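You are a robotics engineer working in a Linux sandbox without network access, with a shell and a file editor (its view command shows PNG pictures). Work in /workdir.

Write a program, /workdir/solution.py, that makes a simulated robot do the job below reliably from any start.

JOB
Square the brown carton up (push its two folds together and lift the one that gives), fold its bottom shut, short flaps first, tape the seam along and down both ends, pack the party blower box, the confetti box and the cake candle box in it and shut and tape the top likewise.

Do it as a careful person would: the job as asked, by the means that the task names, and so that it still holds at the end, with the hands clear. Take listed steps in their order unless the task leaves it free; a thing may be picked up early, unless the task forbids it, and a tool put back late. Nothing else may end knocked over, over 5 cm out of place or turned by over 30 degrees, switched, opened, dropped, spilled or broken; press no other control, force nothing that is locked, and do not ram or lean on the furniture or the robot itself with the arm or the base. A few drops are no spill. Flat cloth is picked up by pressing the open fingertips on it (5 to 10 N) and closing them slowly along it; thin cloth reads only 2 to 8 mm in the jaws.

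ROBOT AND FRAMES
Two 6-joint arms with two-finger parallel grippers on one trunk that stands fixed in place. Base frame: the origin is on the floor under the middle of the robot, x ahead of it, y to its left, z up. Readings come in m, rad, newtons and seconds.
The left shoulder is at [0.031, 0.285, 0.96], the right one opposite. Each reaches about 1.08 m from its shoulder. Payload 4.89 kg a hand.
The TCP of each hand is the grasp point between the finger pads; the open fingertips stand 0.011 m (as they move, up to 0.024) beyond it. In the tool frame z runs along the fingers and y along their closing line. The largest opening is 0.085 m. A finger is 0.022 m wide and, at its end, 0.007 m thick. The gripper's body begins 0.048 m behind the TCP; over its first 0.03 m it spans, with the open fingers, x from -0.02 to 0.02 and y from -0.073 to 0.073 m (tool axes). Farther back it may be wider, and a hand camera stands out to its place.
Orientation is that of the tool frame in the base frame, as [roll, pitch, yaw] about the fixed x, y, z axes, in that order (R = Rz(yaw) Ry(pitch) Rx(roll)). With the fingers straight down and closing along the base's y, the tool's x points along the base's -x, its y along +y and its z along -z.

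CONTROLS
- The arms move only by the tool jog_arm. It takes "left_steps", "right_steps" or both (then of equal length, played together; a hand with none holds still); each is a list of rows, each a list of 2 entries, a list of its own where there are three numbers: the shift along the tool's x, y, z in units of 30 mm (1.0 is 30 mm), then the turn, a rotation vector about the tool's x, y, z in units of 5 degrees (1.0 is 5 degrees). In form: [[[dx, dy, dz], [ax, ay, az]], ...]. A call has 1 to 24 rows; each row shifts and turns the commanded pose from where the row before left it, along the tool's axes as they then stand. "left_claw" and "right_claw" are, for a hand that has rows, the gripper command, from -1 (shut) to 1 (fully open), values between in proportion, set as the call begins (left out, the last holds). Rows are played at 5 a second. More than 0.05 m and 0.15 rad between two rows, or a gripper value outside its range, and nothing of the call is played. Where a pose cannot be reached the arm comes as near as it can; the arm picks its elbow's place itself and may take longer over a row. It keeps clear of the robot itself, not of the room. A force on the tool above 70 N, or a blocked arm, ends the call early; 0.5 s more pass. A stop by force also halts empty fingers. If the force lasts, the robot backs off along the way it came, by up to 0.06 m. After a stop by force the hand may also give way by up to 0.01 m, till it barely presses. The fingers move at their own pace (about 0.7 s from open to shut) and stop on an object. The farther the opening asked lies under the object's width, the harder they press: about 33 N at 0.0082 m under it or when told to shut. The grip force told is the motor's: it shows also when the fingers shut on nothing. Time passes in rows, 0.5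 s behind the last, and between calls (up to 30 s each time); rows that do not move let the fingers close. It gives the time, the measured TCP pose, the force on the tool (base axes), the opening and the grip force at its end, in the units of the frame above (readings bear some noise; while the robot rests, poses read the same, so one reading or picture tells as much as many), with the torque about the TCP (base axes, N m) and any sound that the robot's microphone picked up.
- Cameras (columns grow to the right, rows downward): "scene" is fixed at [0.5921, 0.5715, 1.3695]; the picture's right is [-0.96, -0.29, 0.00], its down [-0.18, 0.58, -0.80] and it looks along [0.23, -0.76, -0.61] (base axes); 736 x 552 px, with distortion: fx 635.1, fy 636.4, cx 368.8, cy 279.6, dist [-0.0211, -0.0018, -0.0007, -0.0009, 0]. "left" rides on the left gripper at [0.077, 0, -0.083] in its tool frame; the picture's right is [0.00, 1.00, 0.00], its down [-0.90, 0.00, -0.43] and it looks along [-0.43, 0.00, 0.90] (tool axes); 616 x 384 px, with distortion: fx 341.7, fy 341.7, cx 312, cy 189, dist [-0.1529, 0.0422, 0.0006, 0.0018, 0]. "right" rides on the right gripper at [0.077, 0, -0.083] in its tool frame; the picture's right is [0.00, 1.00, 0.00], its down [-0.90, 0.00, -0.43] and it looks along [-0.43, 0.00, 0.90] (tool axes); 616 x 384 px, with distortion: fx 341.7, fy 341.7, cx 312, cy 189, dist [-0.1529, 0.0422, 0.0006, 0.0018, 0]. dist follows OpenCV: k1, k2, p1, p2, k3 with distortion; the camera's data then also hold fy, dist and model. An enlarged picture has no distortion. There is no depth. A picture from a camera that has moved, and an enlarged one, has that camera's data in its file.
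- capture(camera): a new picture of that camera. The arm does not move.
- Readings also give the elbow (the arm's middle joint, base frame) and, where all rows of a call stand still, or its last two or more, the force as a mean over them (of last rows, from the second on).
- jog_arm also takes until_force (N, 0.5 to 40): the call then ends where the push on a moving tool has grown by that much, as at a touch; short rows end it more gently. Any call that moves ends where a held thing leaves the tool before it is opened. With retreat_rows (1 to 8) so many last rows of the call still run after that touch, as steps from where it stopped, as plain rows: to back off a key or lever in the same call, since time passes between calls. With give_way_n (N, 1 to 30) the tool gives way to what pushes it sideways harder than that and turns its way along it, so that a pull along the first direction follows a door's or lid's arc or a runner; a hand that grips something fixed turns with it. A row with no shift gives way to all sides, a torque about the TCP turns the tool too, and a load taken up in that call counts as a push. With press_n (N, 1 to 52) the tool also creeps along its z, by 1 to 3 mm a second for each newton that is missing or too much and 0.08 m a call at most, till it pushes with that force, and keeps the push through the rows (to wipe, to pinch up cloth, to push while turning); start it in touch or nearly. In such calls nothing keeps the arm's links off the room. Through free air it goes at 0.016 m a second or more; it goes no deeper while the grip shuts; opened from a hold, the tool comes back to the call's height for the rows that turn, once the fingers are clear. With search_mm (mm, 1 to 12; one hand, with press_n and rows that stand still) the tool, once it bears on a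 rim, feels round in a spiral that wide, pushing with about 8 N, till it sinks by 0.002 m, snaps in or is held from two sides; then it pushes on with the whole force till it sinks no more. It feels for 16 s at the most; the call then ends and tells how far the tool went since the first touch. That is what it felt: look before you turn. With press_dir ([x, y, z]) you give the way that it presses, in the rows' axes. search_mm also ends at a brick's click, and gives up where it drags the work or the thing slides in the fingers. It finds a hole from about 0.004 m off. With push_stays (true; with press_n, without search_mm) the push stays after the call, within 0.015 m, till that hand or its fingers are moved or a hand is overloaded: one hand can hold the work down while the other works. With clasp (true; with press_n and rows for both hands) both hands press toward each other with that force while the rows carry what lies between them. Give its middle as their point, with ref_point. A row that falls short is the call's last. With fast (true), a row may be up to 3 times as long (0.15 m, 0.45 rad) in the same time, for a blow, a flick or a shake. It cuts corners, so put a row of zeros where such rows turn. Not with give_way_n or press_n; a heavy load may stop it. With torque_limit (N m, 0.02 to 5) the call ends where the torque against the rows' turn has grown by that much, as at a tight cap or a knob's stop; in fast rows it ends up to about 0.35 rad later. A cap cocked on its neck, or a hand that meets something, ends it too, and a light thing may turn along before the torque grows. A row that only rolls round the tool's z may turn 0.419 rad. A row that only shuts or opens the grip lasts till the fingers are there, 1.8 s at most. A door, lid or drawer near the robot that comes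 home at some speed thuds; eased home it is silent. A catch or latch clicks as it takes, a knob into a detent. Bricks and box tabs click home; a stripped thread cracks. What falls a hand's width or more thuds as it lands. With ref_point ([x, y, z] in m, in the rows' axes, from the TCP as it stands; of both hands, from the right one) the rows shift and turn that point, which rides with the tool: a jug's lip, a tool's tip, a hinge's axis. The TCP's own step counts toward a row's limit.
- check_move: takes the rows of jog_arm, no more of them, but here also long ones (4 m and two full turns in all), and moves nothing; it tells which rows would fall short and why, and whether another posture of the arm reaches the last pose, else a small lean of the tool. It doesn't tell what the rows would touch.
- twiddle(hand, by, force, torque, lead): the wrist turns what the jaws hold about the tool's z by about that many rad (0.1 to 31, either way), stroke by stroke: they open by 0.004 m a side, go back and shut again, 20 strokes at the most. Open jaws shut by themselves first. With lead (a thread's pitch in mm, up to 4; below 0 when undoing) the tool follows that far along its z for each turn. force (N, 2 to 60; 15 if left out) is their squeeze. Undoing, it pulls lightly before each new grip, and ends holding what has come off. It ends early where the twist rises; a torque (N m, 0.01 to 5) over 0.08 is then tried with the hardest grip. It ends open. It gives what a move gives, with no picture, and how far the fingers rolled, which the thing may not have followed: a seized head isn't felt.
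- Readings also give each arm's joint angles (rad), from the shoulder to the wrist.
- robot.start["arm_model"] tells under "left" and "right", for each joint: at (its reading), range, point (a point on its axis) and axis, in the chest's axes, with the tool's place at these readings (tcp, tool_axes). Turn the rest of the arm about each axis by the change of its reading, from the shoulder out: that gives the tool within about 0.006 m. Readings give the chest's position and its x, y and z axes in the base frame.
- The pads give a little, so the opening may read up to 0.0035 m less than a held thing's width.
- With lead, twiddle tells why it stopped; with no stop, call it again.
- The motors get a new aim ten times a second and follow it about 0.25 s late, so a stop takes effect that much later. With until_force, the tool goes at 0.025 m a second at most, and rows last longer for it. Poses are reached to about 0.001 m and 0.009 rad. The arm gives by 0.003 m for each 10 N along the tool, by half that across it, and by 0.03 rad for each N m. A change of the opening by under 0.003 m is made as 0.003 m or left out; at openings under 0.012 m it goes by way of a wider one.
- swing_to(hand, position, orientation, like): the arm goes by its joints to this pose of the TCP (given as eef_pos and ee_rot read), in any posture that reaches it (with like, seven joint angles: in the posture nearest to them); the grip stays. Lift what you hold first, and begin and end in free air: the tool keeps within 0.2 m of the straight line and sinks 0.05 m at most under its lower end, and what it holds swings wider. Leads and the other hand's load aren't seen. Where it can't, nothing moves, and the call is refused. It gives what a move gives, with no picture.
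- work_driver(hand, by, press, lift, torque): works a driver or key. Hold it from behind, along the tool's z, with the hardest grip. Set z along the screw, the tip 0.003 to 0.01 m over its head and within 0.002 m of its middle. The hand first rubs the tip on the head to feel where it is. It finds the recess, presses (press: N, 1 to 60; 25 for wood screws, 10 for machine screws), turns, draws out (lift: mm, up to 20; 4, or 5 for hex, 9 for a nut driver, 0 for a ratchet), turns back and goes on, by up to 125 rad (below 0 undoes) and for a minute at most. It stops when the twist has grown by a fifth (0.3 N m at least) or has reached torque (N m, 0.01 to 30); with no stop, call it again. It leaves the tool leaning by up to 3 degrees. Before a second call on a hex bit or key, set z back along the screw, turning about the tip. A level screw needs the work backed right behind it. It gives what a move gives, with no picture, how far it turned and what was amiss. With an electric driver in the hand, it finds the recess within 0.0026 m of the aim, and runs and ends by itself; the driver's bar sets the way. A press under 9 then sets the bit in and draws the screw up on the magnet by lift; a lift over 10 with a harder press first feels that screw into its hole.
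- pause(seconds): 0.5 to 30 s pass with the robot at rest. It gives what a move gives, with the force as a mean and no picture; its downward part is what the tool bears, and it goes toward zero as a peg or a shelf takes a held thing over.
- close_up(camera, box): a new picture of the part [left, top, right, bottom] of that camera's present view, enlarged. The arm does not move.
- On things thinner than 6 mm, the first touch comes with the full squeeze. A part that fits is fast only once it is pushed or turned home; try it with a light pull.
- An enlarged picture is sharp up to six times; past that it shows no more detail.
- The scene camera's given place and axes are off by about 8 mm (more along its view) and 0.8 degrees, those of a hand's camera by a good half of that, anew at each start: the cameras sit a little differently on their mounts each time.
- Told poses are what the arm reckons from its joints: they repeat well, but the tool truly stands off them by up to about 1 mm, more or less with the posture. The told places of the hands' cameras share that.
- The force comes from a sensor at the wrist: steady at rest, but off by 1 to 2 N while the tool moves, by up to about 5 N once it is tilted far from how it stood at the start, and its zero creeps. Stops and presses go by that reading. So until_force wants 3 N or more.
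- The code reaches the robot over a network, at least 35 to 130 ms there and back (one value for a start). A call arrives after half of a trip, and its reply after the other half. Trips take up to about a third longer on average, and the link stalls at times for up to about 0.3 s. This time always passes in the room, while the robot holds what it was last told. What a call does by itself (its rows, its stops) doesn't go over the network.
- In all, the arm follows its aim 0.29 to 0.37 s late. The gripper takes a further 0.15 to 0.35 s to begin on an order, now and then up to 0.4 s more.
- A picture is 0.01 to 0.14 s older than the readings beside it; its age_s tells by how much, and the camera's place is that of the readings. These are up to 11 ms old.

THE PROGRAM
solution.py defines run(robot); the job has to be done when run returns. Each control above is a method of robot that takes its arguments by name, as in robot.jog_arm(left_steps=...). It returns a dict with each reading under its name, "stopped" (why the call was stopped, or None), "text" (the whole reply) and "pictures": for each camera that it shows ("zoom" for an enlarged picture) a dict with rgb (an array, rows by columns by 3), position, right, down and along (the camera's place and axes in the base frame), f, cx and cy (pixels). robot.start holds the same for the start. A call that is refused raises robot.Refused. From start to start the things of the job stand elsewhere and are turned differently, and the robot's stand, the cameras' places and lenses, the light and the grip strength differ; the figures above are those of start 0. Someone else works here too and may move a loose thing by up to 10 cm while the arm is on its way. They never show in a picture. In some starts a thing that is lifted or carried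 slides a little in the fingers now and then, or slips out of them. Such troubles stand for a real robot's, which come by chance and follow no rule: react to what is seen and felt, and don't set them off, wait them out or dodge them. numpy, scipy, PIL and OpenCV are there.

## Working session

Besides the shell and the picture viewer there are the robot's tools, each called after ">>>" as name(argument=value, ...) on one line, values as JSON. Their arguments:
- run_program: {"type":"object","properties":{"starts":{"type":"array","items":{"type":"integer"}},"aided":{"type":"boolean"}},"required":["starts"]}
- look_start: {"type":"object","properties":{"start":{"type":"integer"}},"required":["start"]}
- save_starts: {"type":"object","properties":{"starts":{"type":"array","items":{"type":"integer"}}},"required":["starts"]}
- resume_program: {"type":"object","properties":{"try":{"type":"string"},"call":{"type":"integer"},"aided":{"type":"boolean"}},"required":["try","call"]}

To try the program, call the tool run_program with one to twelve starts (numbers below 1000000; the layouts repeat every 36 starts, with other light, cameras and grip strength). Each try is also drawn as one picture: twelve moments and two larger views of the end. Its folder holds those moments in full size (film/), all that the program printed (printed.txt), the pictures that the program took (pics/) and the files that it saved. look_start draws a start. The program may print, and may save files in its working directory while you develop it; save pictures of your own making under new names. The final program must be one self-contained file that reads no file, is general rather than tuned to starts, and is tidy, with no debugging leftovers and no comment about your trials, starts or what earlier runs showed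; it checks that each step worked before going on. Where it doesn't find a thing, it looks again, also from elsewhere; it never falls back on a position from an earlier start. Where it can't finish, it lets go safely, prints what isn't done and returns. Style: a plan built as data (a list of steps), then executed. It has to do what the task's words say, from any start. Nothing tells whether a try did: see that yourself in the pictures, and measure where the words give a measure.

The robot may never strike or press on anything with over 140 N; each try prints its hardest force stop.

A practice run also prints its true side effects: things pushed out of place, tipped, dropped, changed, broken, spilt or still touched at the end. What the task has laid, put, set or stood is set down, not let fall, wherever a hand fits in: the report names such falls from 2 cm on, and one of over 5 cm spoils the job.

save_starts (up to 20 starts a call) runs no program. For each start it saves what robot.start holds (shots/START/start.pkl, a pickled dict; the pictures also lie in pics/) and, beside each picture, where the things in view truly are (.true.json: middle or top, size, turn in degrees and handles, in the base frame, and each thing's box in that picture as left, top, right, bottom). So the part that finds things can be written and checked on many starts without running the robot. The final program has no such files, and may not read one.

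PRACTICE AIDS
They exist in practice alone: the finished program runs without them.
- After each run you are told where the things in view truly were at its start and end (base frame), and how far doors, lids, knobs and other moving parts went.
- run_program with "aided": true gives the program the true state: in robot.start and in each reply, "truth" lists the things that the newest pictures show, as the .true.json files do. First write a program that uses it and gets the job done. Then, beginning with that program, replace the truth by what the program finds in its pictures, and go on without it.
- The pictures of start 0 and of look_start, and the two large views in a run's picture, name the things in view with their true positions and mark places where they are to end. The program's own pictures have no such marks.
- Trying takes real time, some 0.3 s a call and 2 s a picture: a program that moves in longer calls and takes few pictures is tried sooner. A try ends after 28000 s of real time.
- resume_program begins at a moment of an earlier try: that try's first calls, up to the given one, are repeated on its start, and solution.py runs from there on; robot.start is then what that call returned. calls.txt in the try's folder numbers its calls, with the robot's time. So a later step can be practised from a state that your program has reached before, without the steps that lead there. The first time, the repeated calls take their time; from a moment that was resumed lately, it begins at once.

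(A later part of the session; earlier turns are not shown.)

View /workdir/runs/072_start1133/film.png

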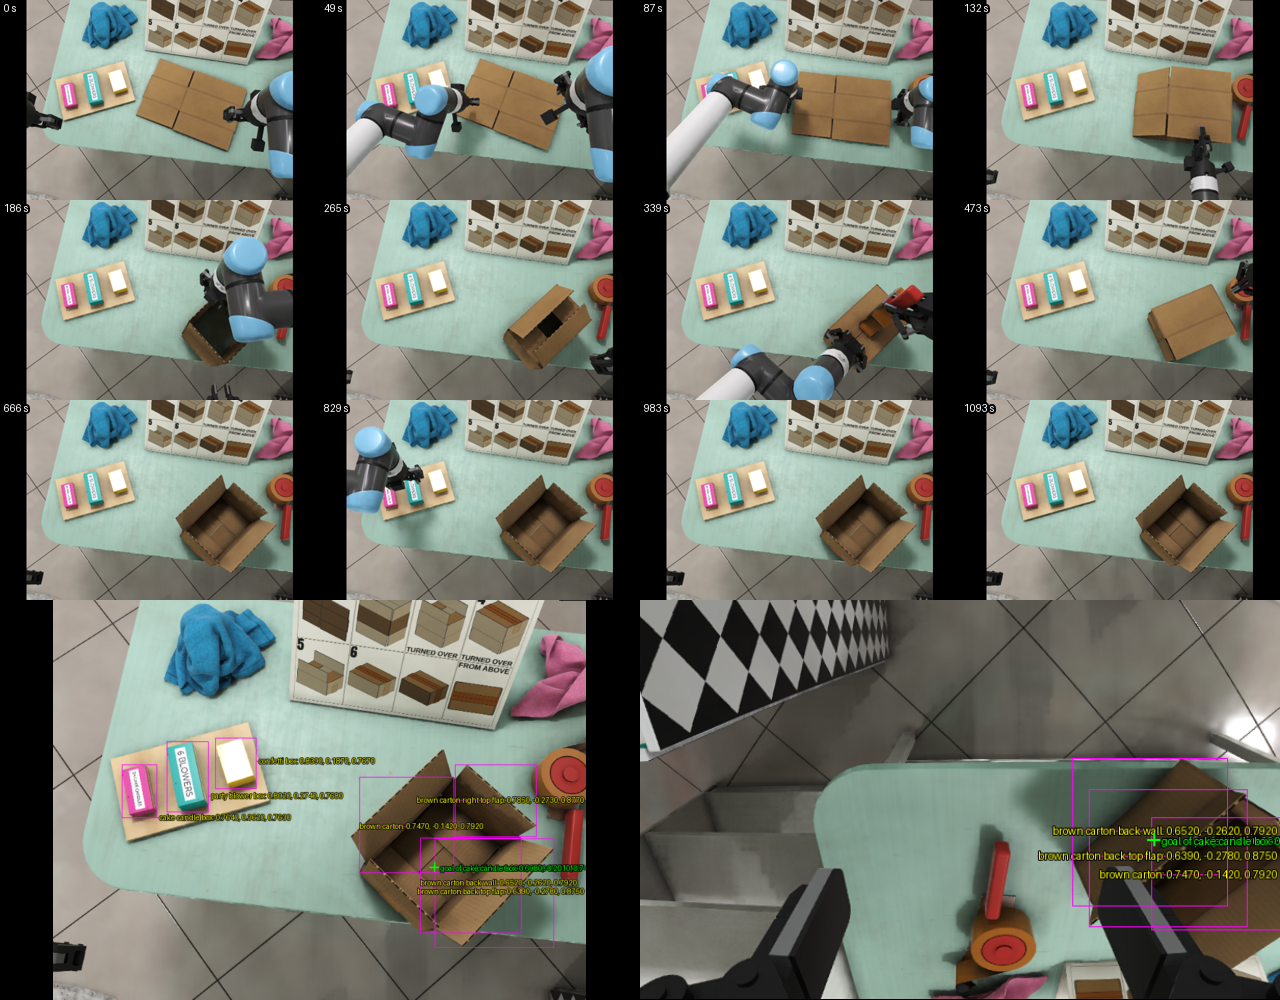

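```bash
cd /workdir && ls -ld --time-style=full-iso runs/071_start11*/ runs/072_start11*/ | awk '{print $7,$9}' && for d in runs/072_start11*/; do echo $d $(ls -l --time-style=full-iso $d/solution.py $d/film.png | awk '{print $7}'); done; nproc; grep -n "not where it should be" src/*.py; cat dev/reboxes.py; cat dev/build.py
```

```text
08:36:03.900950777 runs/071_start1112/
08:36:45.764952779 runs/071_start1113/
08:33:59.928944851 runs/071_start1114/
08:34:26.112946102 runs/071_start1115/
08:33:56.196944672 runs/071_start1116/
08:37:09.108953895 runs/071_start1117/
08:37:43.188955524 runs/071_start1118/
08:35:54.728950339 runs/071_start1119/
08:34:13.268945488 runs/071_start1120/
08:36:58.040953365 runs/071_start1121/
08:34:07.604945218 runs/071_start1122/
08:34:29.708946274 runs/071_start1123/
09:32:48.281113528 runs/072_start1124/
09:31:33.893109972 runs/072_start1125/
09:31:00.977108398 runs/072_start1126/
09:31:07.581108714 runs/072_start1127/
09:30:23.265106595 runs/072_start1128/
09:31:46.813110589 runs/072_start1129/
09:31:23.457109473 runs/072_start1130/
09:44:38.633147487 runs/072_start1131/
09:31:15.545109095 runs/072_start1132/
09:28:53.005102280 runs/072_start1133/
09:36:00.141122700 runs/072_start1134/
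09:32:56.441113918 runs/072_start1135/
runs/072_start1124/ 00:00:00.000000000 09:01:31.357372568
runs/072_start1125/ 00:00:00.000000000 09:00:58.053828422
runs/072_start1126/ 00:00:00.000000000 09:00:58.694793267
runs/072_start1127/ 00:00:00.000000000 09:00:53.258049116
runs/072_start1128/ 00:00:00.000000000 09:00:16.284025360
runs/072_start1129/ 00:00:00.000000000 09:00:59.718406213
runs/072_start1130/ 00:00:00.000000000 09:01:31.485280109
runs/072_start1131/ 00:00:00.000000000 09:01:26.540406180
runs/072_start1132/ 00:00:00.000000000 09:00:17.840842480
runs/072_start1133/ 00:00:00.000000000 09:00:17.245512443
runs/072_start1134/ 00:00:00.000000000 09:01:34.255660457
runs/072_start1135/ 00:00:00.000000000 09:00:17.851949587
2
src/e_job.py:128:            raise Trouble("the tape gun is not where it should be")
src/e_job.py:136:            raise Trouble(f"the {name} is not where it should be")
"""reboxes.py [old]: the boxes in saved surveys and close looks"""
exec(open('/workdir/dev/data.py').read())
def one(run):
    true=[]; false=[]; close=[]; bad=[]; first=True
    for d in looks(run):
        if 'after' not in d: continue
        V=views_of(d); T=d['truth']
        if d['kind']=='survey' and len(V)>=7 and (first or 'pack' in d['step']):
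            first=False
            for n in BOXES:
                if n not in T or n in d['before']['packed']: continue
                fits=[]; old=globals()['find_resting']; globals()['find_resting']=lambda *a:(fits.append(old(*a)),fits[-1])[1]
                best=search(V[:7],n,box_rests(n,BOARD[2])[:1]); globals()['find_resting']=old
                e=np.linalg.norm(best.thing[:2,3]-T[n]['centre'][:2])
                if e>0.012: bad.append((d['file'],n,round(e,3)))
                true.append((best.match,best.score,e)); false+=[(f.match,f.score,*f.thing[:2,3]) for f in fits if np.linalg.norm(f.thing[:2,3]-T[n]['centre'][:2])>0.05]
        if d['kind']=='box' and d['args'][1] in T:
            n=d['args'][1]; last=d['before']['boxes'][n]; t=true_pose(T[n])
            if np.linalg.norm(t[:2,3]-last[:2,3])>0.02: continue
            f=find_resting(V,n,box_rests(n,last[2,3]-TABLE-BOXES[n][2]/2),[place_of(last)]); D=inverse(t)@f.thing
            close.append((f.match,1000*abs(D[0,3]),1000*abs(D[1,3]),abs(wrap(heading_of(D),180)),f.thing[2,2]))
    return run[-13:],np.array(true).reshape(-1,3),np.array(false or [(0,0,0,0)]),np.array(close).reshape(-1,5),bad
if __name__=='__main__':
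    from multiprocessing import Pool
    with Pool(2) as P: R=P.map(one,sorted(glob.glob('/workdir/runs/'+sys.argv[1])),1)
    t,f,c=(np.vstack([r[k] for r in R]) for k in(1,2,3))
    print('true match',np.sort(t[:,0])[:6],'score',np.sort(t[:,1])[:4],'err mean/max',t[:,2].mean(),t[:,2].max()); print('false match',np.sort(f[:,0])[-6:],'score',np.sort(f[:,1])[-4:])
    print('close match',np.sort(c[:,0])[:6],'mean',c[:,1:4].mean(0),'max',c[:,1:4].max(0),'side',(c[:,4]<.7).sum(),len(c)); print([b for r in R for b in r[4]])
    print(np.round(f[f[:,0]>0.08],2).tolist())
"""build.py [aid] [extra.py ...]: joins src/ into solution.py"""
import sys,glob,json
sys.path.insert(0,'/workdir/dev')
def source(aid=False,extra=(),notes=False):
    parts=sorted(glob.glob('/workdir/src/[a-z]_*.py')); text=''.join(open(p).read() for p in parts)
    if aid:
        text+=open('/workdir/dev/aid.py').read()
    elif not notes: text=text.replace('            job.note(step.name)\n','')
    for e in extra: text+='\n'+open(e).read()
    return text
if __name__=='__main__':
    a=sys.argv[1:]; t=source('aid' in a,[x for x in a if x!='aid']); compile(t,'solution.py','exec'); open('/workdir/solution.py','w').write(t); print(t.count('\n'),'lines')
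```

```bash
cd /workdir && cat src/d_vision.py
```

```text
# ---------------------------------------------------------------- seeing

CORNERS = np.array(list(product((-1.0, 1.0), repeat=3)))
TABLE_MIDDLE = CORNERS * (0.15, 0.42, 0) + (0.84, -0.18, TABLE)
# The table's colour as the logarithms of red to green, of blue to green and of green; the things' by hue and strength.
MINT = (-0.19, -0.05, 5.25)
TINTS = {"party blower box": (181, 11, 0.4, 0.55), "confetti box": (-83, 11, 0.4, 0.55), "cake candle box": (35, 10, 0.15, 0.25),
         "tape": (-58, 16, 0.58, 0.72)}


def ramp(value, low, high):
    return np.clip((value - low) / (high - low), 0, 1)


def corners_of(block):
    return apply(block.pose, CORNERS * block.half)


def sample(image, pixels):
    """An image's values at (column, row) places, given as an array of rows by columns by 2."""
    return cv2.remap(image, pixels.astype(np.float32), None, cv2.INTER_LINEAR)


# How far a hand camera sits off its told place (m, degrees), and a matrix that weighs changes of that.
Mount = namedtuple("Mount", "error weight")
TOLD_MOUNT = Mount(np.zeros(6), np.diag(1 / np.array([0.004] * 3 + [0.45] * 3)))


class View:
    """A picture without its distortion. Its colours are told by hue, strength and light.

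    The table is the gauge for them: its colour here is added to the swatches, those of this camera's earlier pictures.
    """

    def __init__(self, picture, swatches):
        self.told = self.pose = pose_of(picture["position"], np.column_stack([picture[axis] for axis in ("right", "down", "along")]))
        lens = np.array([[picture["f"], 0, picture["cx"]], [0, picture.get("fy", picture["f"]), picture["cy"]], [0, 0, 1]])
        self.focal, self.centre = 0.92 * picture["f"], lens[:2, 2]
        wider = np.array([[self.focal, 0, self.centre[0]], [0, self.focal, self.centre[1]], [0, 0, 1]])
        layers = np.dstack([picture["rgb"], np.ones(picture["rgb"].shape[:2])]).astype(np.float32)
        layers = cv2.undistort(layers, lens, np.array(picture.get("dist", np.zeros(5)), float), None, wider)
        self.rgb = cv2.GaussianBlur(layers[..., :3], (0, 0), 0.7)
        red, green, blue = np.log(self.rgb + 4).transpose(2, 0, 1)
        u, v = red - green, blue - green
        mint = (u + v < -0.13) & (u > -0.42) & (np.abs(v) < 0.22) & (green > 4.2) & (self.cover([TABLE_MIDDLE]) > 0)
        if mint.mean() > 0.02:
            swatches.append((np.median(u[mint]), np.median(v[mint]), np.percentile(green[mint], 75)))
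        gauge = np.median(swatches or [MINT], axis=0)
        u, v = u - gauge[0] + MINT[0], v - gauge[1] + MINT[1]
        self.hue, self.strength, self.light = np.degrees(np.arctan2(v, u)), np.hypot(u, v), green - gauge[2]
        black = ramp(self.light, -1.0, -1.3) * ramp(self.strength, 0.25, 0.15)
        self.telling = np.float32(cv2.erode(np.float32(layers[..., 3] > 0.99), np.ones((5, 5))) * (1 - black))
        self.screen = 0

    def remounted(self, error):
        """The same picture for a camera that sits off its told place by that much."""
        view = copy(self)
        view.pose = self.told @ shift(*error[:3]) @ turn(*error[3:])
        return view

    def screened(self, blocks):
        """The same picture, in which nothing speaks against a thing where these blocks may hide it."""
        view = copy(self)
        view.screen = self.cover([corners_of(block) for block in blocks])
        return view

    def pixels(self, points):
        local = apply(inverse(self.pose), points)
        return local[..., :2] / np.maximum(local[..., 2:], 0.01) * self.focal + self.centre

    def on_level(self, pixels, height, frame=np.eye(4)):
        """Where the rays through these pixels meet that height of a frame."""
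        pose = inverse(frame) @ self.pose
        rays = np.insert((np.asarray(pixels) - self.centre) / self.focal, 2, 1, axis=-1) @ pose[:3, :3].T
        return pose[:3, 3] + rays * (height - pose[2, 3]) / np.minimum(rays[..., 2:], -1e-3)

    def cover(self, solids):
        """The mask of the picture that these convex solids, each given by its corners, would fill."""
        mask = np.zeros(self.rgb.shape[:2], np.uint8)
        for solid in solids:
            cv2.fillConvexPoly(mask, cv2.convexHull(np.clip(self.pixels(solid) * 8, -30000, 30000).astype(np.int32)), 1, shift=3)
        return mask

    def tinted(self, hue, width, weak, strong):
        return ramp(np.abs(wrap(self.hue - hue)), 1.4 * width, width) * ramp(self.strength, weak, strong)

    def colour(self, name):
        """How much each pixel has the colour of that thing, from 0 to 1."""
        if name == "table":
            return self.tinted(-162, 22, 0.08, 0.13) * ramp(self.strength, 0.5, 0.38)
        if name == "board":
            return self.tinted(-62, 18, 0.12, 0.17) * ramp(self.strength, 0.42, 0.34) * ramp(self.light, -0.7, -0.5)
        if name == "carton":
            return self.tinted(-55, 22, 0.2, 0.3) * (1 - ramp(self.strength, 0.42, 0.33) * ramp(self.light, -0.5, -0.35))
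        if name == "gun":
            return np.maximum(self.colour("tape"), self.tinted(-4, 14, 0.3, 0.5))
        return self.tinted(*TINTS[name])

    def patches(self, name):
        """The outlines of the patches of a thing's colour."""
        mask = cv2.morphologyEx(np.uint8(self.colour(name) * self.telling > 0.5), cv2.MORPH_CLOSE, np.ones((9, 9)))
        return cv2.findContours(mask, cv2.RETR_EXTERNAL, cv2.CHAIN_APPROX_SIMPLE)[0]

    def evidence(self, name):
        """Maps that are 1 where a pixel speaks for that thing, -1 against it and 0 where it tells nothing.

        A box's patches are filled in for its labels. Tape on the screening carton does not count for the gun.
        The second map is for the gun's side plate, where that hides its colour.
        """
        own = self.colour(name) * (1 - self.screen * (name == "gun"))
        if name in BOXES:
            filled = np.zeros(own.shape, np.uint8)
            for patch in self.patches(name):
                cv2.fillConvexPoly(filled, cv2.convexHull(patch), 1)
            own = np.maximum(own, cv2.erode(filled, np.ones((5, 5))))
            table = self.colour("table") * ramp(self.light, 0.15, 0.05)
            against = np.maximum.reduce([self.colour(other) for other in ("board", "carton", *BOXES) if other != name] + [table])
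        else:
            against = np.maximum(self.colour("table"), 0.15) if name == "board" else 1.0
        body = np.float32((own - (1 - own) * against * (1 - self.screen)) * self.telling)
        return [body, -body - np.float32(0.5 * own)]


def sought_at(name, place):
    """Whether the thing may lie there: over the table, and a box not on the tape gun's side."""
    return 0.53 < place[0] < 1.15 and (-0.38 if name in BOXES else -0.9) < place[1] < 0.5


def blobs(views, name, height, most=3):
    """Where the largest patches of a thing's colour lie, taken to be at that height."""
    places = []
    for view in views:
        mask = cv2.morphologyEx(np.uint8(view.colour(name) * view.telling > 0.5), cv2.MORPH_CLOSE, np.ones((9, 9)))
        _, _, stats, centres = cv2.connectedComponentsWithStats(mask)
        largest = [k for k in 1 + np.argsort(-stats[1:, cv2.CC_STAT_AREA])[:most] if stats[k, cv2.CC_STAT_AREA] > 60]
        places += [view.on_level(centres[k], height)[:2] for k in largest]
    return [place for place in places if sought_at(name, place)]


Fit = namedtuple("Fit", "thing score match")
HUB, HANDLE_FRONT = np.array([-0.1035, 0.059, 0.024]), -0.1655
SOLIDS = {"gun": [CORNERS * (0.066, 0.011, 0.018) + (-0.229, 0.033, 0),
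                  np.array([HUB + (ROLL * cos(angle), ROLL * sin(angle), z) for angle in range(0, 360, 12) for z in (0, -0.048)])],
          "board": [CORNERS * BOARD / 2]}
SIDE_PLATE = np.array([(x, y, -0.028) for x, y in ((-0.182, 0.017), (-0.182, 0.075), (-0.074, 0.076), (0.013, 0.005), (0.004, -0.008))])


def solids_of(name, thing):
    """For each map of a thing's evidence, the convex solids that should cover it."""
    if name == "carton":
        return [[corners_of(plate) for plate in thing.plates()]]
    if name in BOXES:
        return [[corners_of(box_block(name, thing))]]
    solids, plate = [apply(thing, solid) for solid in SOLIDS[name]], [apply(thing, SIDE_PLATE)]
    return [solids + plate, plate] if thing[2, 2] < -0.7 else [solids]


def fit_shape(views, name, placed, starts, steps, tries=3):
    """Climbs from the best starts to the values for which the thing, as placed(values) has it, covers the most evidence.

    The match is the share of its picture that has its colour, in the second best view or the only one.
    """
    maps = [view.evidence(name) for view in views]
    colours = [np.maximum(layers[0], 0) for layers in maps]

    def tally(values, views=views, maps=maps):
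        shape = solids_of(name, placed(values))
        masks = [(image, view.cover(solids)) for view, layers in zip(views, maps) for image, solids in zip(layers, shape)]
        return sum(cv2.mean(image, mask)[0] * cv2.countNonZero(mask) for image, mask in masks)

    def climb(values):
        best, scale = tally(values), 1.0
        while scale > 0.04:
            before = best
            for step in np.vstack([np.diag(steps), -np.diag(steps)]) * scale:
                while (score := tally(values + step)) > best:
                    values, best = values + step, score
            scale *= 0.5 if best == before else 1.0
        matches = [tally(values, [view], [[colour, -colour]]) / max(400.0, tally(values, [view], [[view.telling, -view.telling]]))
                   for view, colour in zip(views, colours)]
        return Fit(placed(values), best, min(sorted(matches)[-2:], default=0.0))
    starts = sorted(np.array(starts, float), key=partial(tally, maps=[[-colour, colour] for colour in colours]))
    return max((climb(values) for values in starts[:tries]), key=lambda fit: fit.score, default=Fit(None, 0.0, 0.0))


def steepness(view, pixels, normals, reach):
    """Along lines through the pixels, in half pixels: their places, and how fast the colour changes there."""
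    lines = pixels[:, None] + np.arange(-reach, reach + 0.1, 0.5)[:, None] * normals[:, None]
    beside = 0.7 * normals[:, None]
    return lines, np.linalg.norm(sample(view.rgb, lines + beside) - sample(view.rgb, lines - beside), axis=2)


def outline_marks(view, plates, reach):
    """Points on the carton's outline as (plate, place in it), with their normals and where the picture has that edge."""
    marks, normals = [], []
    for index, plate in enumerate(plates):
        seen = view.pixels(corners_of(plate))
        hull = cv2.convexHull(np.float32(seen), returnPoints=False).ravel()
        for a, b in zip(hull, np.roll(hull, -1)):
            side = seen[b] - seen[a]
            for share in np.arange(4, np.hypot(*side) - 4, 4) / np.hypot(*side):
                marks.append((index, *(CORNERS[a] + share * (CORNERS[b] - CORNERS[a])) * plate.half))
                normals.append(unit((side[1], -side[0])))
    marks, normals = np.array(marks), np.array(normals)
    lines, steep = steepness(view, view.pixels(marked_points(plates, marks)), normals, reach)
    brown, beside = np.float32(view.colour("carton")), 2.5 * normals[:, None]
    step = sample(brown, lines - beside) - sample(brown, lines + beside)
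    rows, best = np.arange(len(marks)), np.argmax(steep * ramp(step, 0.3, 0.7), axis=1)
    around = np.clip(best[:, None] + np.arange(-2, 3), 0, steep.shape[1] - 1)
    pull = steep[rows[:, None], around] - steep[rows[:, None], around].min(axis=1, keepdims=True) + 1e-6
    edges = np.einsum("nk,nkd->nd", pull / pull.sum(axis=1, keepdims=True), lines[rows[:, None], around])
    outside = lines[:, [steep.shape[1] // 2]] + beside
    bare = sample(view.cover([corners_of(plate) for plate in plates]), outside)[:, 0] == 0
    told = sample(view.telling, outside + beside)[:, 0] > 0.8
    good = bare & told & (step[rows, best] > 0.6)
    return marks[good], normals[good], edges[good], np.sum(bare & told)


def marked_points(plates, marks):
    poses = np.array([plate.pose for plate in plates])[marks[:, 0].astype(int)]
    return np.einsum("nij,nj->ni", poses[:, :3, :3], marks[:, 1:]) + poses[:, :3, 3]


def fit_outline(views, carton, mount):
    """Fits the carton's outline and with it the camera's mount. Returns both and the share of the outline that shows."""
    first = np.array([carton.x, carton.y, carton.heading, carton.corner, *carton.flaps])
    slack = np.array([0.02, 0.02, 5, 5 if carton.corner > 10 else 0.1, 2, 2, 2, 2])

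    def shaped(values):
        return replace(carton, x=values[0], y=values[1], heading=values[2], corner=values[3], flaps=tuple(values[4:8]))

    def misses(values):
        plates = shaped(values).plates()
        return np.concatenate([np.sum((view.remounted(values[8:]).pixels(marked_points(plates, marks)) - edges) * normals, axis=1)
                               for view, (marks, normals, edges, _) in zip(views, found)])

    def residuals(values):
        miss = misses(values)
        soft = np.sign(miss) * np.sqrt(np.log1p((miss / 0.8) ** 2)) * 0.5
        return np.concatenate([soft, (values[:8] - first) / slack, mount.weight @ (values[8:] - mount.error)])
    values = np.concatenate([first, mount.error])
    for reach in (9, 5, 3):
        found = [outline_marks(view.remounted(values[8:]), shaped(values).plates(), reach) for view in views]
        result = least_squares(residuals, values, x_scale=np.concatenate([slack, [0.004] * 3, [0.45] * 3]), ftol=1e-4)
        values = result.x
    spread = np.linalg.inv(result.jac.T @ result.jac)[8:, 8:]
    share = np.sum(np.abs(misses(values)) < 1.5) / max(100, sum(marks[3] for marks in found))
    return shaped(values), Mount(values[8:], np.linalg.cholesky(np.linalg.inv(spread)).T), share


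def hidden(view, points, blocks):
    """Which points lie behind one of the blocks."""
    behind = np.zeros(len(points), bool)
    for block in blocks:
        eye, way = apply(inverse(block.pose), view.pose[:3, 3]), (points - view.pose[:3, 3]) @ block.pose[:3, :3] + 1e-9
        a, b = (-block.half - eye) / way, (block.half - eye) / way
        enter = np.minimum(a, b).max(axis=1)
        behind |= (enter < np.maximum(a, b).min(axis=1)) & (enter < 0.99)
    return behind


def fit_flaps(views, carton):
    """Tries each flap at all folds, for the one where its free edge shows and the card's colour is covered best."""
    maps = [view.evidence("carton")[0] for view in views]

    def folded(wall, fold):
        return replace(carton, flaps=carton.flaps[:wall] + (fold,) + carton.flaps[wall + 1:])

    def score(wall, fold):
        plates = folded(wall, fold).plates()
        solids, flap = [corners_of(plate) for plate in plates], plates.pop(3 * wall + 1)
        edge = apply(flap.pose, np.linspace((-0.9, 0, 1), (0.9, 0, 1), 24) * flap.half)
        total = -0.04 * abs(fold - carton.flaps[wall])
        for view, image in zip(views, maps):
            pixels = view.pixels(edge)
            normals = np.tile(unit((pixels[-1] - pixels[0])[::-1] * (1, -1)), (len(edge), 1))
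            lines, steep = steepness(view, pixels, normals, 2)
            contrast = (steep / (sample(view.rgb, lines).mean(axis=2) + 15)).max(axis=1)
            shown = ~hidden(view, edge, plates) & (sample(view.telling, lines).max(axis=1) > 0.5)
            total += np.sum(np.clip(contrast / 0.15 - 1, -1, 1)[shown]) + np.sum(image * view.cover(solids)) / 60
        return total
    for wall, folds in ((FRONT, range(-60, 92, 3)), (BACK, range(-60, 92, 3)), (LEFT, range(-21, 130, 3)), (RIGHT, range(-21, 130, 3))):
        carton = folded(wall, max([carton.flaps[wall], *map(float, folds)], key=lambda fold: score(wall, fold)))
    return carton


def find_carton(views, guess, mount, starts):
    """The carton near the guess or one of these (x, y, heading), as fit_outline gives it."""
    def shaped(values):
        return replace(guess, x=values[0], y=values[1], heading=values[2], corner=float(np.clip(values[3], 2, 178)))
    starts = [(guess.x + x, guess.y + y, guess.heading) for x, y in product((0, -0.06, 0.06), repeat=2)] + list(starts)
    carton = fit_shape(views, "carton", shaped, [(*start, guess.corner) for start in starts], (0.012, 0.012, 5, 6), tries=2).thing
    if not carton.lying and min(carton.flaps) < 80:
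        carton = fit_flaps(views, carton)
    return fit_outline(views, carton, mount)


def find_table(views):
    """The x of the table's near edge and the y of its left end."""
    xs, ys = np.arange(0.4, 0.8, 0.0025), np.arange(-0.5, 0.4, 0.005)
    grid = np.stack([*np.meshgrid(xs, ys), np.full((len(ys), len(xs)), TABLE)], axis=-1)
    maps = [np.float32((2 * np.maximum(view.colour("table"), view.colour("carton")) - 1) * view.telling) for view in views]
    votes = np.sign(sum(sample(image, view.pixels(grid)) for view, image in zip(views, maps)))
    edge = np.argmin(np.cumsum(votes[ys < 0.2].sum(axis=0)))
    return xs[edge], ys[np.argmax(np.cumsum(np.percentile(votes[:, edge:edge + 28], 70, axis=1)))]


def find_resting(views, name, rests, places):
    """The best fit of a thing that lies in one of these rests near one of these (x, y, heading)."""
    fits = [fit_shape(views, name, lambda values: flat_pose(*values) @ rest, places, (0.008, 0.008, 6)) for rest in rests]
    return max(fits, key=lambda fit: fit.score)


def all_ways(places, period=180, aheads=(0.0,)):
    """Starts for a fit at all headings, with the thing's middle so far ahead of one of the places."""
    return [(x + ahead * cos(heading), y + ahead * sin(heading), heading)
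            for (x, y), heading, ahead in product(places, range(0, period, 20), aheads)]


def search(views, name, rests, **ways):
    """The best fit of a thing at any group of patches of its colour."""
    places, fits = blobs(views, name, TABLE + 0.03), [Fit(None, 0.0, 0.0)]
    while places:
        near = [np.linalg.norm(place - places[0]) < 0.12 for place in places]
        fit = find_resting(views, name, rests, all_ways(compress(places, near), **ways))
        if sought_at(name, np.vstack(solids_of(name, fit.thing)[0]).mean(axis=0)):
            fits.append(fit)
        places = list(compress(places, np.logical_not(near)))
    return max(fits, key=lambda fit: fit.score * min(fit.match, 0.3))


def find_tumbled(views, name, near, plates, floor):
    """A box near that point: level on its floor, flat or else in another rest, unless a tilted one fits clearly better."""
    def placed(rest, values):
        return flat_pose(*values[:4]) @ turn(*np.clip(values[4:], -40, 40)) @ rest

    def between(view, plate):
        return np.prod(apply(inverse(plate.pose), [view.pose[:3, 3], near])[:, 1]) < 0
    views = [view.screened([plate for plate in plates if between(view, plate)]) for view in views]
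    starts = [(*way, z, 0, 0) for z in TABLE + np.array([0.02, 0.05, 0.08])
              for way in all_ways(place for place in blobs(views, name, z + 0.01, most=1) if np.linalg.norm(place - near[:2]) < 0.08)]
    free = max((fit_shape(views, name, partial(placed, rest), starts, (0.008, 0.008, 6, 0.008, 6, 6)) for rest in BOX_RESTS),
               key=lambda fit: fit.score)
    level = (find_resting(views, name, [shift(z=floor(free.thing) + np.abs(rest[2, :3]) @ BOXES[name] / 2) @ rest],
                          all_ways([free.thing[:2, 3]]))
             for rest in BOX_RESTS if free.score > 0)
    return next((fit for fit in level if fit.score > 0.92 * free.score), free)


# Flat, upside down, on its edge with the roll down and with the roll up.
GUN_RESTS = [shift(z=height) @ turn(y=nod) @ turn(x=roll) @ shift(*-GUN_MIDDLE)
             for height, nod, roll in ((GUN_HEIGHT, 0, 0), (GUN_HEIGHT, 0, 180), (0.0526, -20.7, -90), (0.047, -6.6, 90))]


def find_gun(views):
    return search(views, "gun", GUN_RESTS, period=360, aheads=(-0.02, 0.1))


def box_slide(view, name, tool, in_hand):
    """How far a held box lies along its length from where it was gripped."""
    fit = fit_shape([view], name, lambda values: tool @ in_hand @ shift(values[0], 0, values[1]) @ turn(y=values[2]),
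                    [(x, 0, nod) for x, nod in product(np.arange(-0.03, 0.031, 0.01), (0, -8, 8))], (0.003, 0.003, 2))
    return (inverse(tool @ in_hand) @ fit.thing)[0, 3] if fit.match > 0.3 else 0.0


def gun_marks(view, gun):
    """Pixels on the dark ring round the held gun's hub, and on the front of its handle."""
    spokes = view.pixels(apply(gun, [HUB + np.outer(np.linspace(0.024, 0.052, 200), (cos(angle), sin(angle), 0))
                                     for angle in range(90, 271, 10)]))
    light = cv2.GaussianBlur(sample(view.rgb.sum(axis=2), spokes), (41, 1), 5)
    lines = view.pixels(apply(gun, [np.linspace((-0.185, y, 0.018), (-0.145, y, 0.018), 200) for y in (0.03, 0.033, 0.036)]))
    red = sample(np.float32(view.tinted(-4, 14, 0.3, 0.5)), lines)
    return (spokes[np.arange(len(spokes)), light.argmin(axis=1)], lines[np.arange(len(lines)), np.cumsum(red - 0.5, axis=1).argmax(axis=1)])


def gun_gauge(view, gun, marks):
    """What these marks measure on a gun in that pose: the ring's radii and where the handle ends."""
    ring, front = (view.on_level(pixels, height, gun) for pixels, height in zip(marks, (HUB[2], 0.018)))
    return np.concatenate([np.linalg.norm(ring - HUB, axis=1), front[:, 0]])


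def slid_gun(view, tool, in_hand, gauge, slack=(0.006, 0.003, 0.006, 5)):
    """The gun in the tool frame after a slide between the pads, for which it measures that gauge, and how far it misses.

    The pads' sideways give is fitted too, but left out of the result.
    """
    def slid(values):
        return shift(*values[:3]) @ turn(y=values[3]) @ in_hand

    def residuals(values):
        return np.concatenate([(gun_gauge(view, tool @ slid(values), marks) - gauge) / 0.0004, values / slack])
    values = np.zeros(4)
    for _ in range(3):
        marks = gun_marks(view, tool @ slid(values))
        values = least_squares(residuals, values, x_scale=slack, loss="soft_l1").x
    return slid(values * (1, 0, 1, 1)), 0.0004 * np.median(np.abs(residuals(values)))


def tape_gaps(views, carton):
    """The parts of the seam, and of the walls under its ends, on which none of these views shows tape."""
    top, end = carton.rim + CARD / 2, LONG / 2 + CARD / 2
    parts = {f"stretch {k + 1} of the seam": (np.linspace((0, y - 0.015, top), (0, y + 0.015, top), 9), UP)
             for k, y in enumerate((-0.08, -0.04, 0, 0.04, 0.08))}
    for name, way in (("the left end", 1), ("the right end", -1)):
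        parts[name] = (np.linspace((0, way * end, top - 0.014), (0, way * end, top - 0.034), 9), (0, way, 0))

    def shows(view, line, normal):
        strips = apply(carton.frame, [line + (x, 0, 0) for x in (-0.007, 0.007, -0.052, 0.052)])
        if unit(view.pose[:3, 3] - strips.mean(axis=(0, 1))) @ carton.frame[:3, :3] @ normal < 0.3:
            return False
        strength, light = (np.median(sample(image, view.pixels(strips)), axis=1) for image in (view.strength, view.light))
        return np.all((strength[:2] > strength[2:].min() + 0.2) | (light[:2] > light[2:].max() + 0.25))
    return [name for name, part in parts.items() if not any(shows(view, *part) for view in views)]
```

```bash
cd /workdir && cat src/e_job.py && cat src/g_main.py && cat dev/data.py && cat dev/mont.py
```

```text
# ---------------------------------------------------------------- looking

CAMERA = pose_of((0.077, 0, -0.083), np.column_stack([(0, 1, 0), unit((-0.903, 0, -0.43)), unit((-0.43, 0, 0.903))]))
# Two rounds of views over the table: hand, target, and azimuth and elevation of the camera from there.
SURVEYS = ([("left", (0.80, 0.17), 180, 72), ("left", (0.80, 0.05), 115, 58), ("left", (0.80, 0.10), -125, 62),
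            ("right", (0.78, -0.48), 180, 72), ("right", (0.80, -0.10), -150, 66), ("right", (0.78, -0.28), -105, 56),
            ("right", (0.78, -0.33), 125, 62)],
           [("left", (0.70, 0.20), 140, 78), ("left", (0.74, -0.05), 75, 66), ("left", (0.72, -0.20), 150, 84),
            ("right", (0.72, -0.22), -130, 84), ("right", (0.72, -0.58), -140, 70), ("right", (0.86, -0.52), 150, 60)])
FLAT_CARTON = Carton(0.8, -0.2, 0.0)
LEAST_SHARE, LEAST_MATCH = 0.56, 0.2


def view_pose(target, azimuth, elevation, distance):
    """The tool pose whose camera sees the target from there, clear of the fingers."""
    out = np.array([cos(azimuth), sin(azimuth), 0])
    along = -out * cos(elevation - 5) - UP * sin(elevation - 5)
    right = np.cross(out, UP)
    eye = np.asarray(target) + distance * (out * cos(elevation) + UP * sin(elevation))
    return pose_of(eye, np.column_stack([right, np.cross(along, right), along])) @ inverse(CAMERA)


class Job:
    """What the steps share: the arms, the cameras and what is known of the things."""

    def __init__(self, robot):
        self.robot, self.world = robot, World()
        self.arms = Arms(robot, self.world.obstacles)
        self.mounts = dict.fromkeys(HANDS, TOLD_MOUNT)
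        self.swatches = {hand: [] for hand in HANDS}
        self.put_down = self.gauge = None
        self.survey_turn = 0

    def view(self, hand):
        picture = self.robot.capture(camera=hand)["pictures"][hand]
        return View(picture, self.swatches[hand]).remounted(self.mounts[hand].error)

    def look(self, hand, target, azimuth, elevation, distance):
        """A list with the view of the target from there, or from as near there as the arm gets; empty if it gets nowhere near."""
        offsets = sorted(product((0, 15, -15, 30, -30, 50, -50), (0, 10, -10, 20, -25), (0, 0.06, 0.14)),
                         key=lambda o: abs(o[0]) + 1.5 * abs(o[1]) + 300 * o[2])
        for round_, up, away in offsets:
            pose = view_pose(target, azimuth + round_, min(88, elevation + up), distance + away)
            if self.arms.fits(hand, pose):
                self.arms.travel(hand, pose, grip=0.085)
                return [self.view(hand)]
        return []

    def survey(self):
        """Finds all the things of the job, from a second round of views if one is missing, and from other sides after a failure."""
        views = {hand: [] for hand in HANDS}
        for places in SURVEYS:
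            for hand, (x, y), azimuth, elevation in places:
                self.arms.retire(other_than(hand))
                views[hand] += self.look(hand, (x, y, TABLE), azimuth + self.survey_turn, elevation, 0.48)
            missing = self.find_things(views["left"], views["right"])
            if missing is None:
                for name in self.world.handled:
                    self.study_box(name)
                return
        self.survey_turn = wrap(self.survey_turn + 25, 90)
        raise Trouble(f"the {missing} is not to be seen")

    def find_things(self, left, right):
        """Notes where these views show the things. Returns the name of the first that they do not show."""
        world = self.world
        states = [world.carton or FLAT_CARTON] + world.other_states
        starts = [(x, y, states[0].heading + turned)
                  for x, y in blobs(right, "carton", TABLE + states[0].middle) for turned in (-30, 0, 30)]
        if not self.note_carton(right, states, starts):
            return "carton"
        right = [view.remounted(self.mounts["right"].error) for view in right]
        views = [view.screened(world.carton.plates()) for view in left + right]
        if world.edge is None:
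            world.edge, world.left_end = find_table(views)
        gun = find_gun(views[len(left):])
        boxes = {name: search(views, name, [shift(z=BOARD[2] + BOXES[name][2] / 2)]) for name in BOXES if name not in world.packed}
        for name, fit in {"gun": gun, **boxes}.items():
            if fit.match < LEAST_MATCH:
                return name
        near = [fit.thing for fit in boxes.values()] + ([] if world.board is None else [world.board])
        board = find_resting(views, "board", [shift(z=BOARD[2] / 2)], all_ways(pose[:2, 3] for pose in near))
        if board.match < LEAST_MATCH:
            return "board"
        world.gun, world.board = gun.thing, board.thing
        for name, fit in boxes.items():
            flat = shift(z=world.floor_under(fit.thing) + BOXES[name][2] / 2)
            world.boxes[name] = find_resting(views, name, [flat], [place_of(fit.thing)]).thing
        return None

    def note_carton(self, views, states, starts=()):
        """Takes the carton to be in the state that these views of the right hand bear out best, if they bear out any."""
        carton, mount, share = max((find_carton(views, state, self.mounts["right"], starts) for state in states),
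                                   key=lambda found: found[2])
        if share > LEAST_SHARE:
            self.world.carton, self.world.other_states, self.mounts["right"] = carton, [], mount
        return share > LEAST_SHARE

    def see_carton(self, guess, *other_states, keep_left=False):
        """Finds the carton, which should be as guessed but may be in one of the other states. Returns the views."""
        self.world.carton, self.world.other_states = guess, list(other_states)
        if not keep_left:
            self.arms.retire("left")
        sides = ((-175, 60), (-110, 55)) if guess.lying else ((guess.heading - 125, 52), (guess.heading + 170, 62))
        distance = 0.48 if guess.lying else 0.44
        for round_, up, away in ((0, 0, 0), (-20, 8, 0.07)):
            views = [view for azimuth, elevation in sides
                     for view in self.look("right", guess.block.pose[:3, 3], azimuth + round_, elevation + up, distance + away)]
            if views and self.note_carton(views, [guess, *other_states]):
                return views
        raise Trouble("the carton is not as it should be")

    def see_gun(self):
        """Takes a closer look at the tape gun: from above and, unless that shows it flat where it should be, from two sides as well."""
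        world, last, views = self.world, self.world.gun, []
        for azimuth, elevation in ((180, 76), (-115, 55), (125, 60)):
            taken = self.look("right", apply(world.gun, (-0.185, 0.04, 0)), azimuth, elevation, 0.38)
            views += [view.screened(world.carton.plates()) for view in taken]
            near = find_resting(views, "gun", GUN_RESTS, [place_of(world.gun @ shift(*GUN_MIDDLE))])
            fit = max(near, find_gun(views), key=lambda fit: fit.score)
            if fit.match > LEAST_MATCH:
                world.gun = fit.thing
                if last[2, 2] > 0.7 and np.all(np.less(apart(last, world.gun), (0.04, 15))):
                    return
        if fit.match < LEAST_MATCH:
            raise Trouble("the tape gun is not where it should be")

    def see_box(self, hand, name):
        """Takes a closer look at a box from where the hand hovers over it."""
        last = self.world.boxes[name]
        place = place_of(as_it_lies(name, last)[0])
        fit = find_resting([self.view(hand)], name, [inverse(flat_pose(*place)) @ last], [place])
        if fit.match < LEAST_MATCH or apart(last, fit.thing)[0] > 0.022:
            raise Trouble(f"the {name} is not where it should be")
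        self.world.boxes[name] = fit.thing

    def study_box(self, name):
        """Looks from several sides at a box that may have tumbled."""
        world, views = self.world, []
        near = world.boxes[name][:3, 3]
        for hand, azimuth in (("right", -165), ("right", -95), ("left", 95), ("left", 165)):
            self.arms.retire(other_than(hand))
            views += self.look(hand, near, azimuth, 72 if world.in_carton(world.boxes[name]) else 58, 0.36)
        fit = find_tumbled(views, name, near, world.carton.plates(), world.floor_under)
        if fit.match < LEAST_MATCH:
            raise Trouble(f"it is not to be seen how the {name} lies")
        world.boxes[name] = fit.thing

    def gauge_gun(self):
        """Notes how the gun that has just been gripped shows in the hand."""
        view, gun = self.view("right"), self.arms.pose("right") @ inverse(GUN_GRIP)
        self.gauge = gun_gauge(view, gun, gun_marks(view, gun))
        if abs(self.gauge[-1] - HANDLE_FRONT) > 0.009:
            raise Trouble("the tape gun's handle is not gripped at the right place")

    def grip_on_gun(self, most_swivel):
        """The hand's pose in the held gun's frame, with any slide since it was gripped."""
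        gripped = inverse(GUN_GRIP)
        in_hand, miss = slid_gun(self.view("right"), self.arms.pose("right"), gripped, self.gauge)
        far, angle = apart(gripped, in_hand)
        if miss > 0.0015 or angle > most_swivel:
            raise Trouble("the tape gun has swivelled in the fingers")
        return inverse(in_hand) if far > 0.005 else GUN_GRIP


# ---------------------------------------------------------------- the plan

# After a setback the robot lets go, looks at everything afresh and goes on from so many steps back.
Step = namedtuple("Step", "name act back", defaults=[0])
MOST_SETBACKS = 8


def shutting(end):
    return [Step(f"fold the {end}'s short flaps", fold_short_flaps),
            Step(f"fold the {end}'s long flaps", fold_long_flaps),
            Step(f"tape the {end}", tape_seam),
            Step(f"put the tape gun back after the {end}", put_gun_back),
            Step(f"check the {end}'s tape", check_tape, back=2)]


PLAN = [
    Step("lay the flat carton ready", lay_ready),
    Step("square the carton up", square_up, back=1),
    Step("stand it up, bottom on top", stand_up),
    Step("make it stay square", true_up, back=1),
    *shutting("bottom"),
    Step("tip the carton on its side", tip_over),
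    Step("stand it on its bottom", stand_up),
    Step("spread the long flaps", spread_long_flaps),
    *(Step("pack the " + name, partial(pack, name=name)) for name in BOXES),
    *shutting("top"),
    Step("take the hands away", lambda job: job.arms.retire(*HANDS)),
]


def make_safe(job):
    """Returns whether the hands could be emptied and taken away."""
    for _ in range(3):
        try:
            let_go(job)
            return True
        except Exception as trouble:
            print(f"While letting go: {trouble}.")
    return False


def run(robot):
    job, number, setbacks, unsure = Job(robot), 0, Counter(), True
    while number < len(PLAN):
        step = PLAN[number]
        try:
            if unsure:
                job.survey()
            job.note(step.name)
            step.act(job)
            number, unsure = number + 1, False
        except Exception as trouble:
            print(f"Setback while trying to {step.name}: {trouble}.")
            setbacks[step.name] += 1
            if not make_safe(job) or setbacks[step.name] > MOST_SETBACKS:
                print("Not done: " + "; ".join(rest.name for rest in PLAN[number:]) + ".")
                return
            number, unsure = number - step.back, True
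    print("The carton is packed and taped.")
"""loading of saved looks"""
import sys,glob,pickle,os,json,time
sys.path.insert(0,'/workdir/dev')
from build import source
exec(compile(source(),'solution','exec'))
A=open('/workdir/dev/aid.py').read(); exec(A[A.index('def true_carton'):A.index('RESUME = None')])
np.set_printoptions(precision=3,suppress=True,linewidth=200)
def looks(run,kind=None):
    for f in sorted(glob.glob(run+'/look*.pkl')):
        d=pickle.load(open(f,'rb'))
        if kind and d['kind'] not in kind: continue
        d['pics']=[dict(p,rgb=cv2.imdecode(p['rgb'],1)) for p in d['pics']]; d['file']=f[len('/workdir/runs/'):]; d['run']=run
        for k in('state','guess'):
            if isinstance(d.get(k),dict): d[k]=Carton(**d[k])
        yield d
RUNS=sorted(glob.glob('/workdir/runs/050_*')+['/workdir/runs/049_start15','/workdir/runs/049_start9','/workdir/runs/044_start4','/workdir/runs/044_start34','/workdir/runs/044_start29','/workdir/runs/044_start7'])
def save(path,ims,cols,w=400):
    ims=[cv2.resize(i,(w,int(w*i.shape[0]/i.shape[1])),interpolation=cv2.INTER_AREA) for i in ims]; ims+=[ims[0]*0]*(-len(ims)%cols)
    cv2.imwrite(path,np.vstack([np.hstack(ims[i:i+cols]) for i in range(0,len(ims),cols)])[...,::-1])
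SW={}
def views_of(d,hand=None): return [View(p,SW.setdefault((d['run'],p['camera']),[])).remounted(d['mounts'][p['camera']][0]) for p in d['pics'] if hand in(None,p['camera'])]
def drawn(v,solids,base=None,c=(0,255,255)):
    im=np.uint8(np.clip(v.rgb if base is None else base,0,255)).copy()
    for s in solids: cv2.polylines(im,[cv2.convexHull(np.int32(np.clip(v.pixels(s),-3000,3000)*8))],True,c,1,cv2.LINE_AA,3)
    return im
def look_n(run,n):
    d=pickle.load(open('/workdir/runs/%s/look%02d.pkl'%(run,n),'rb')); d['pics']=[dict(p,rgb=cv2.imdecode(p['rgb'],1)) for p in d['pics']]; d['run']=run; return d

exec(A[A.index('def perr'):A.index('def plain')])
import sys
from PIL import Image,ImageDraw
def mont(files,out,cols=3,w=616):
    ims=[Image.open(f).convert('RGB') for f in files]
    ims=[i.resize((w,int(i.height*w/i.width)),Image.LANCZOS) for i in ims]
    h=max(i.height for i in ims); rows=(len(ims)+cols-1)//cols
    M=Image.new('RGB',(cols*w,rows*h))
    for k,(i,f) in enumerate(zip(ims,files)):
        ImageDraw.Draw(i).text((4,4),f.split('/')[-1],fill=(255,255,0))
        M.paste(i,((k%cols)*w,(k//cols)*h))
    M.save(out,quality=90)
if __name__=='__main__':
    mont(sys.argv[4:],sys.argv[1],int(sys.argv[2]),int(sys.argv[3]))
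```

```bash
cd /workdir && ls runs/072_start1133/pics | grep png | tr '\n' ' '; echo; grep -n "locate_box\|def pack\|see_box\|survey\|job.boxes\|\.boxes" src/f_steps.py; cat dev/aid.py | head -80
```

```text
000_left.png 000_right.png 000_scene.png 004_left.png 006_left.png 010_left.png 014_right.png 016_right.png 019_right.png 023_right.png 040_right.png 043_right.png 069_right.png 072_right.png 085_right.png 087_right.png 106_right.png 108_right.png 120_right.png 123_right.png 133_right.png 136_right.png 146_right.png 148_right.png 150_right.png 157_right.png 162_right.png 169_right.png 183_right.png 209_right.png 212_right.png 214_right.png 216_right.png 219_left.png 235_right.png 237_right.png 248_right.png 250_right.png 267_right.png 269_right.png 273_left.png 279_left.png 282_left.png 285_left.png 288_right.png 290_right.png 292_right.png 295_right.png 300_left.png 306_left.png 308_left.png 311_left.png 315_right.png 317_right.png 319_right.png 322_right.png 326_left.png 333_left.png 335_left.png 338_left.png 341_right.png 343_right.png 345_right.png 349_right.png 353_left.png 359_left.png 361_left.png 365_left.png 368_right.png 370_right.png 372_right.png 375_right.png 380_left.png 386_left.png 388_left.png 391_left.png 394_right.png 396_right.png 398_right.png 401_right.png 406_left.png 412_left.png 414_left.png 417_left.png 420_right.png 422_right.png 424_right.png 428_right.png 432_left.png 438_left.png 440_left.png 443_left.png 447_right.png 449_right.png 451_right.png 454_right.png 458_left.png 464_left.png 467_left.png 470_left.png 473_right.png 475_right.png 477_right.png 480_right.png 484_left.png 
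25:    fences = world.carton.plates()[::3] + world.boxes_besides(name) + list(fences)
54:    job.survey()
179:        rooms = [max(room_for_hand(grip, spread) for grip in box_grips(name, box)[:2]) for name, box in world.boxes.items()]
430:            job.survey()
610:    height = lift_at(world, world.boxes[name])
612:    job.see_box(hand, name)
613:    box = world.boxes[name]
642:    job.world.boxes[name] = place
656:    half, board, others = np.array(BOXES[name]) / 2, Block(world.board, np.array(BOARD) / 2), world.boxes_besides(name)
657:    around, rolled = world.around(name), blend(FLAT, rest_of(world.boxes[name]), 0.5)
686:    world, box = job.world, job.world.boxes[name]
703:    box = inverse(world.carton.frame) @ world.boxes[name]
711:    flat = rest_of(world.boxes[name]) is FLAT
714:        grip, _ = best_grip(world, hand, name, world.boxes[name], styles)
724:        job.see_box(hand, name)
728:            job.survey()
731:def pack(job, name):
738:            del world.boxes[name]


# ================================================================ dev only: logging against the truth
import builtins, pickle, time, sys, traceback
np.set_printoptions(precision=1, suppress=True, linewidth=200)
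_log = open('log.txt', 'w')
def print(*a):
    _log.write(' '.join(str(x) for x in a) + '\n'); _log.flush()
    if sys.exc_info()[0] not in (None, Trouble): _log.write('!! BUG ' + traceback.format_exc()[-700:]); builtins.print('!! BUG')
    if str(a[0]).startswith(('Setb', 'Not', 'While', 'The')): builtins.print(*a)

def true_carton(T, guess):
    """Carton state from the truth's walls and hinges."""
    end = 'top' if guess.sealed else 'bottom'
    names = ('back', 'left', 'front', 'right') if guess.sealed else ('front', 'left', 'back', 'right')
    corner = guess.corner
    for w in ('left', 'right', 'back'):
        t = T.get('brown carton %s wall' % w)
        if t:
            corner = 180 - t['now'] if (w == 'back') != guess.sealed else t['now']; break
    flaps = tuple(T.get('brown carton %s %s flap' % (n, end), {}).get('now', g) for n, g in zip(names, guess.flaps))
    c = replace(guess, corner=corner, flaps=flaps)
    mids = [(-c.half_depth, c.skew), (0, LONG / 2), (c.half_depth, -c.skew), (0, -LONG / 2)]
    A, B = [], []
    for k, n in enumerate(names):
        t = T.get('brown carton' if n == 'front' else 'brown carton %s wall' % n)
        if t: A.append((*mids[k], 0)); B.append(t['centre'])
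        for e in ('top', 'bottom'):
            t = T.get('brown carton %s %s flap' % (n, e))
            if t: A.append((*mids[k], (0.051 - 0.004 * (k % 2)) * (1 if e == end else -1))); B.append(t['pivot'])
    if len(A) < 3: return None
    r = least_squares(lambda p: (apply(replace(c, x=p[0], y=p[1], heading=p[2]).body, A) - B).ravel(), [c.x, c.y, c.heading])
    e = r.fun.reshape(-1, 3)
    if np.abs(e).max() > 0.005: print('  !! truth residual max', np.abs(e).max(0), 'mean', e.mean(0), 'tilt', T.get('brown carton', {}).get('tilt'))
    return replace(c, x=r.x[0], y=r.x[1], heading=r.x[2])

def show(c): return '(%.4f %.4f) h%.1f c%.0f f%s' % (c.x, c.y, c.heading, c.corner, ' '.join('%.0f' % f for f in c.flaps))
def true_gun(t): return flat_pose(*t['centre'][:2], t['yaw'], TABLE + GUN_HEIGHT) @ shift(0.1415, -0.05)
def true_pose(t): return flat_pose(*t['centre'][:2], t['yaw'], t['centre'][2])

RESUME = None
class Counted:
    def __init__(s, robot):
        s.robot = robot; s.Refused = robot.Refused; s.start = robot.start; s.calls = 0; s.pics = []; s.T = {}
        if RESUME: s.calls = RESUME['calls']; s.start = dict(s.pause(seconds=0.5), pictures={})
    def __getattr__(s, name):
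        def call(**k):
            s.calls += 1
            r = getattr(s.robot, name)(**k)
            if name == 'jog_arm' and (r['stopped'] and 'as much as' not in r['stopped'] and '(left hand): the held' not in r['stopped'] or 'short' in r['text']): print('   !! call', s.calls, r['stopped'], '|', *[l for l in r['text'].split('\n') if 'short' in l][:1])
            if name == 'check_move' and 'short' in r['text']: print('   check', s.calls, r['text'][:100])
            if name == 'capture':
                s.T.update({t['name']: t for t in r.get('truth', [])}); p = r['pictures'][k['camera']]
                s.pics.append(dict(p, camera=k['camera'], rgb=cv2.imencode('.png', p['rgb'])[1]))
            return r
        return call
def perr(a, t, per=180):
    if t is None: return 'no truth'
    d = inverse(true_gun(t) if 'gun' in t['name'] else true_pose(t)) @ a
    return np.r_[1000 * d[:3, 3], wrap(heading_of(d), per)], 'tilt %s up %.1f' % (t['tilt'], a[2, 2]) if t['tilt'] or a[2, 2] < 0.9 else ''
def plain(v): return vars(v) if isinstance(v, Carton) else [plain(x) for x in v] if isinstance(v, list) else v
def logged(kind):
    def deco(f):
        def g(s, *a, **k):
            R = s.robot; R.pics = []; R.T = {}; before = {n: plain(copy(v)) for n, v in vars(s.world).items()}; mounts = {h: tuple(m) for h, m in s.mounts.items()}
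            try: return f(s, *a, **k)
            finally:
                s.n += 1
                pickle.dump(dict(kind=kind, step=s.step, args=[plain(x) for x in a], pics=R.pics, truth=dict(R.T), before=before, mounts=mounts, gauge=s.gauge, after={n: plain(v) for n, v in vars(s.world).items()}, arms={k: v for k, v in s.arms.reading.items() if k.startswith(HANDS)}), open('look%02d.pkl' % s.n, 'wb'))
        return g
    return deco
class Job(Job):
    def __init__(s, robot):
        super().__init__(Counted(robot)); s.n = 0; s.step = ''
        if RESUME:
            import base64
            d = pickle.loads(base64.b64decode(RESUME['state'])); w = d['world']; w['carton'] = Carton(**w['carton']); w['other_states'] = [Carton(**c) for c in w.get('other_states', [])]
            vars(s.world).update(w); s.n = d['job']['n']; s.mounts = {h: Mount(*m) for h, m in d['job'].get('mounts', s.mounts).items()}
            s.world.packed = d['job'].get('packed', s.world.packed); del PLAN[:[p.name for p in PLAN].index(RESUME['step'])]; s.skip = RESUME.get('skip', True)
    def note(s, text):
```

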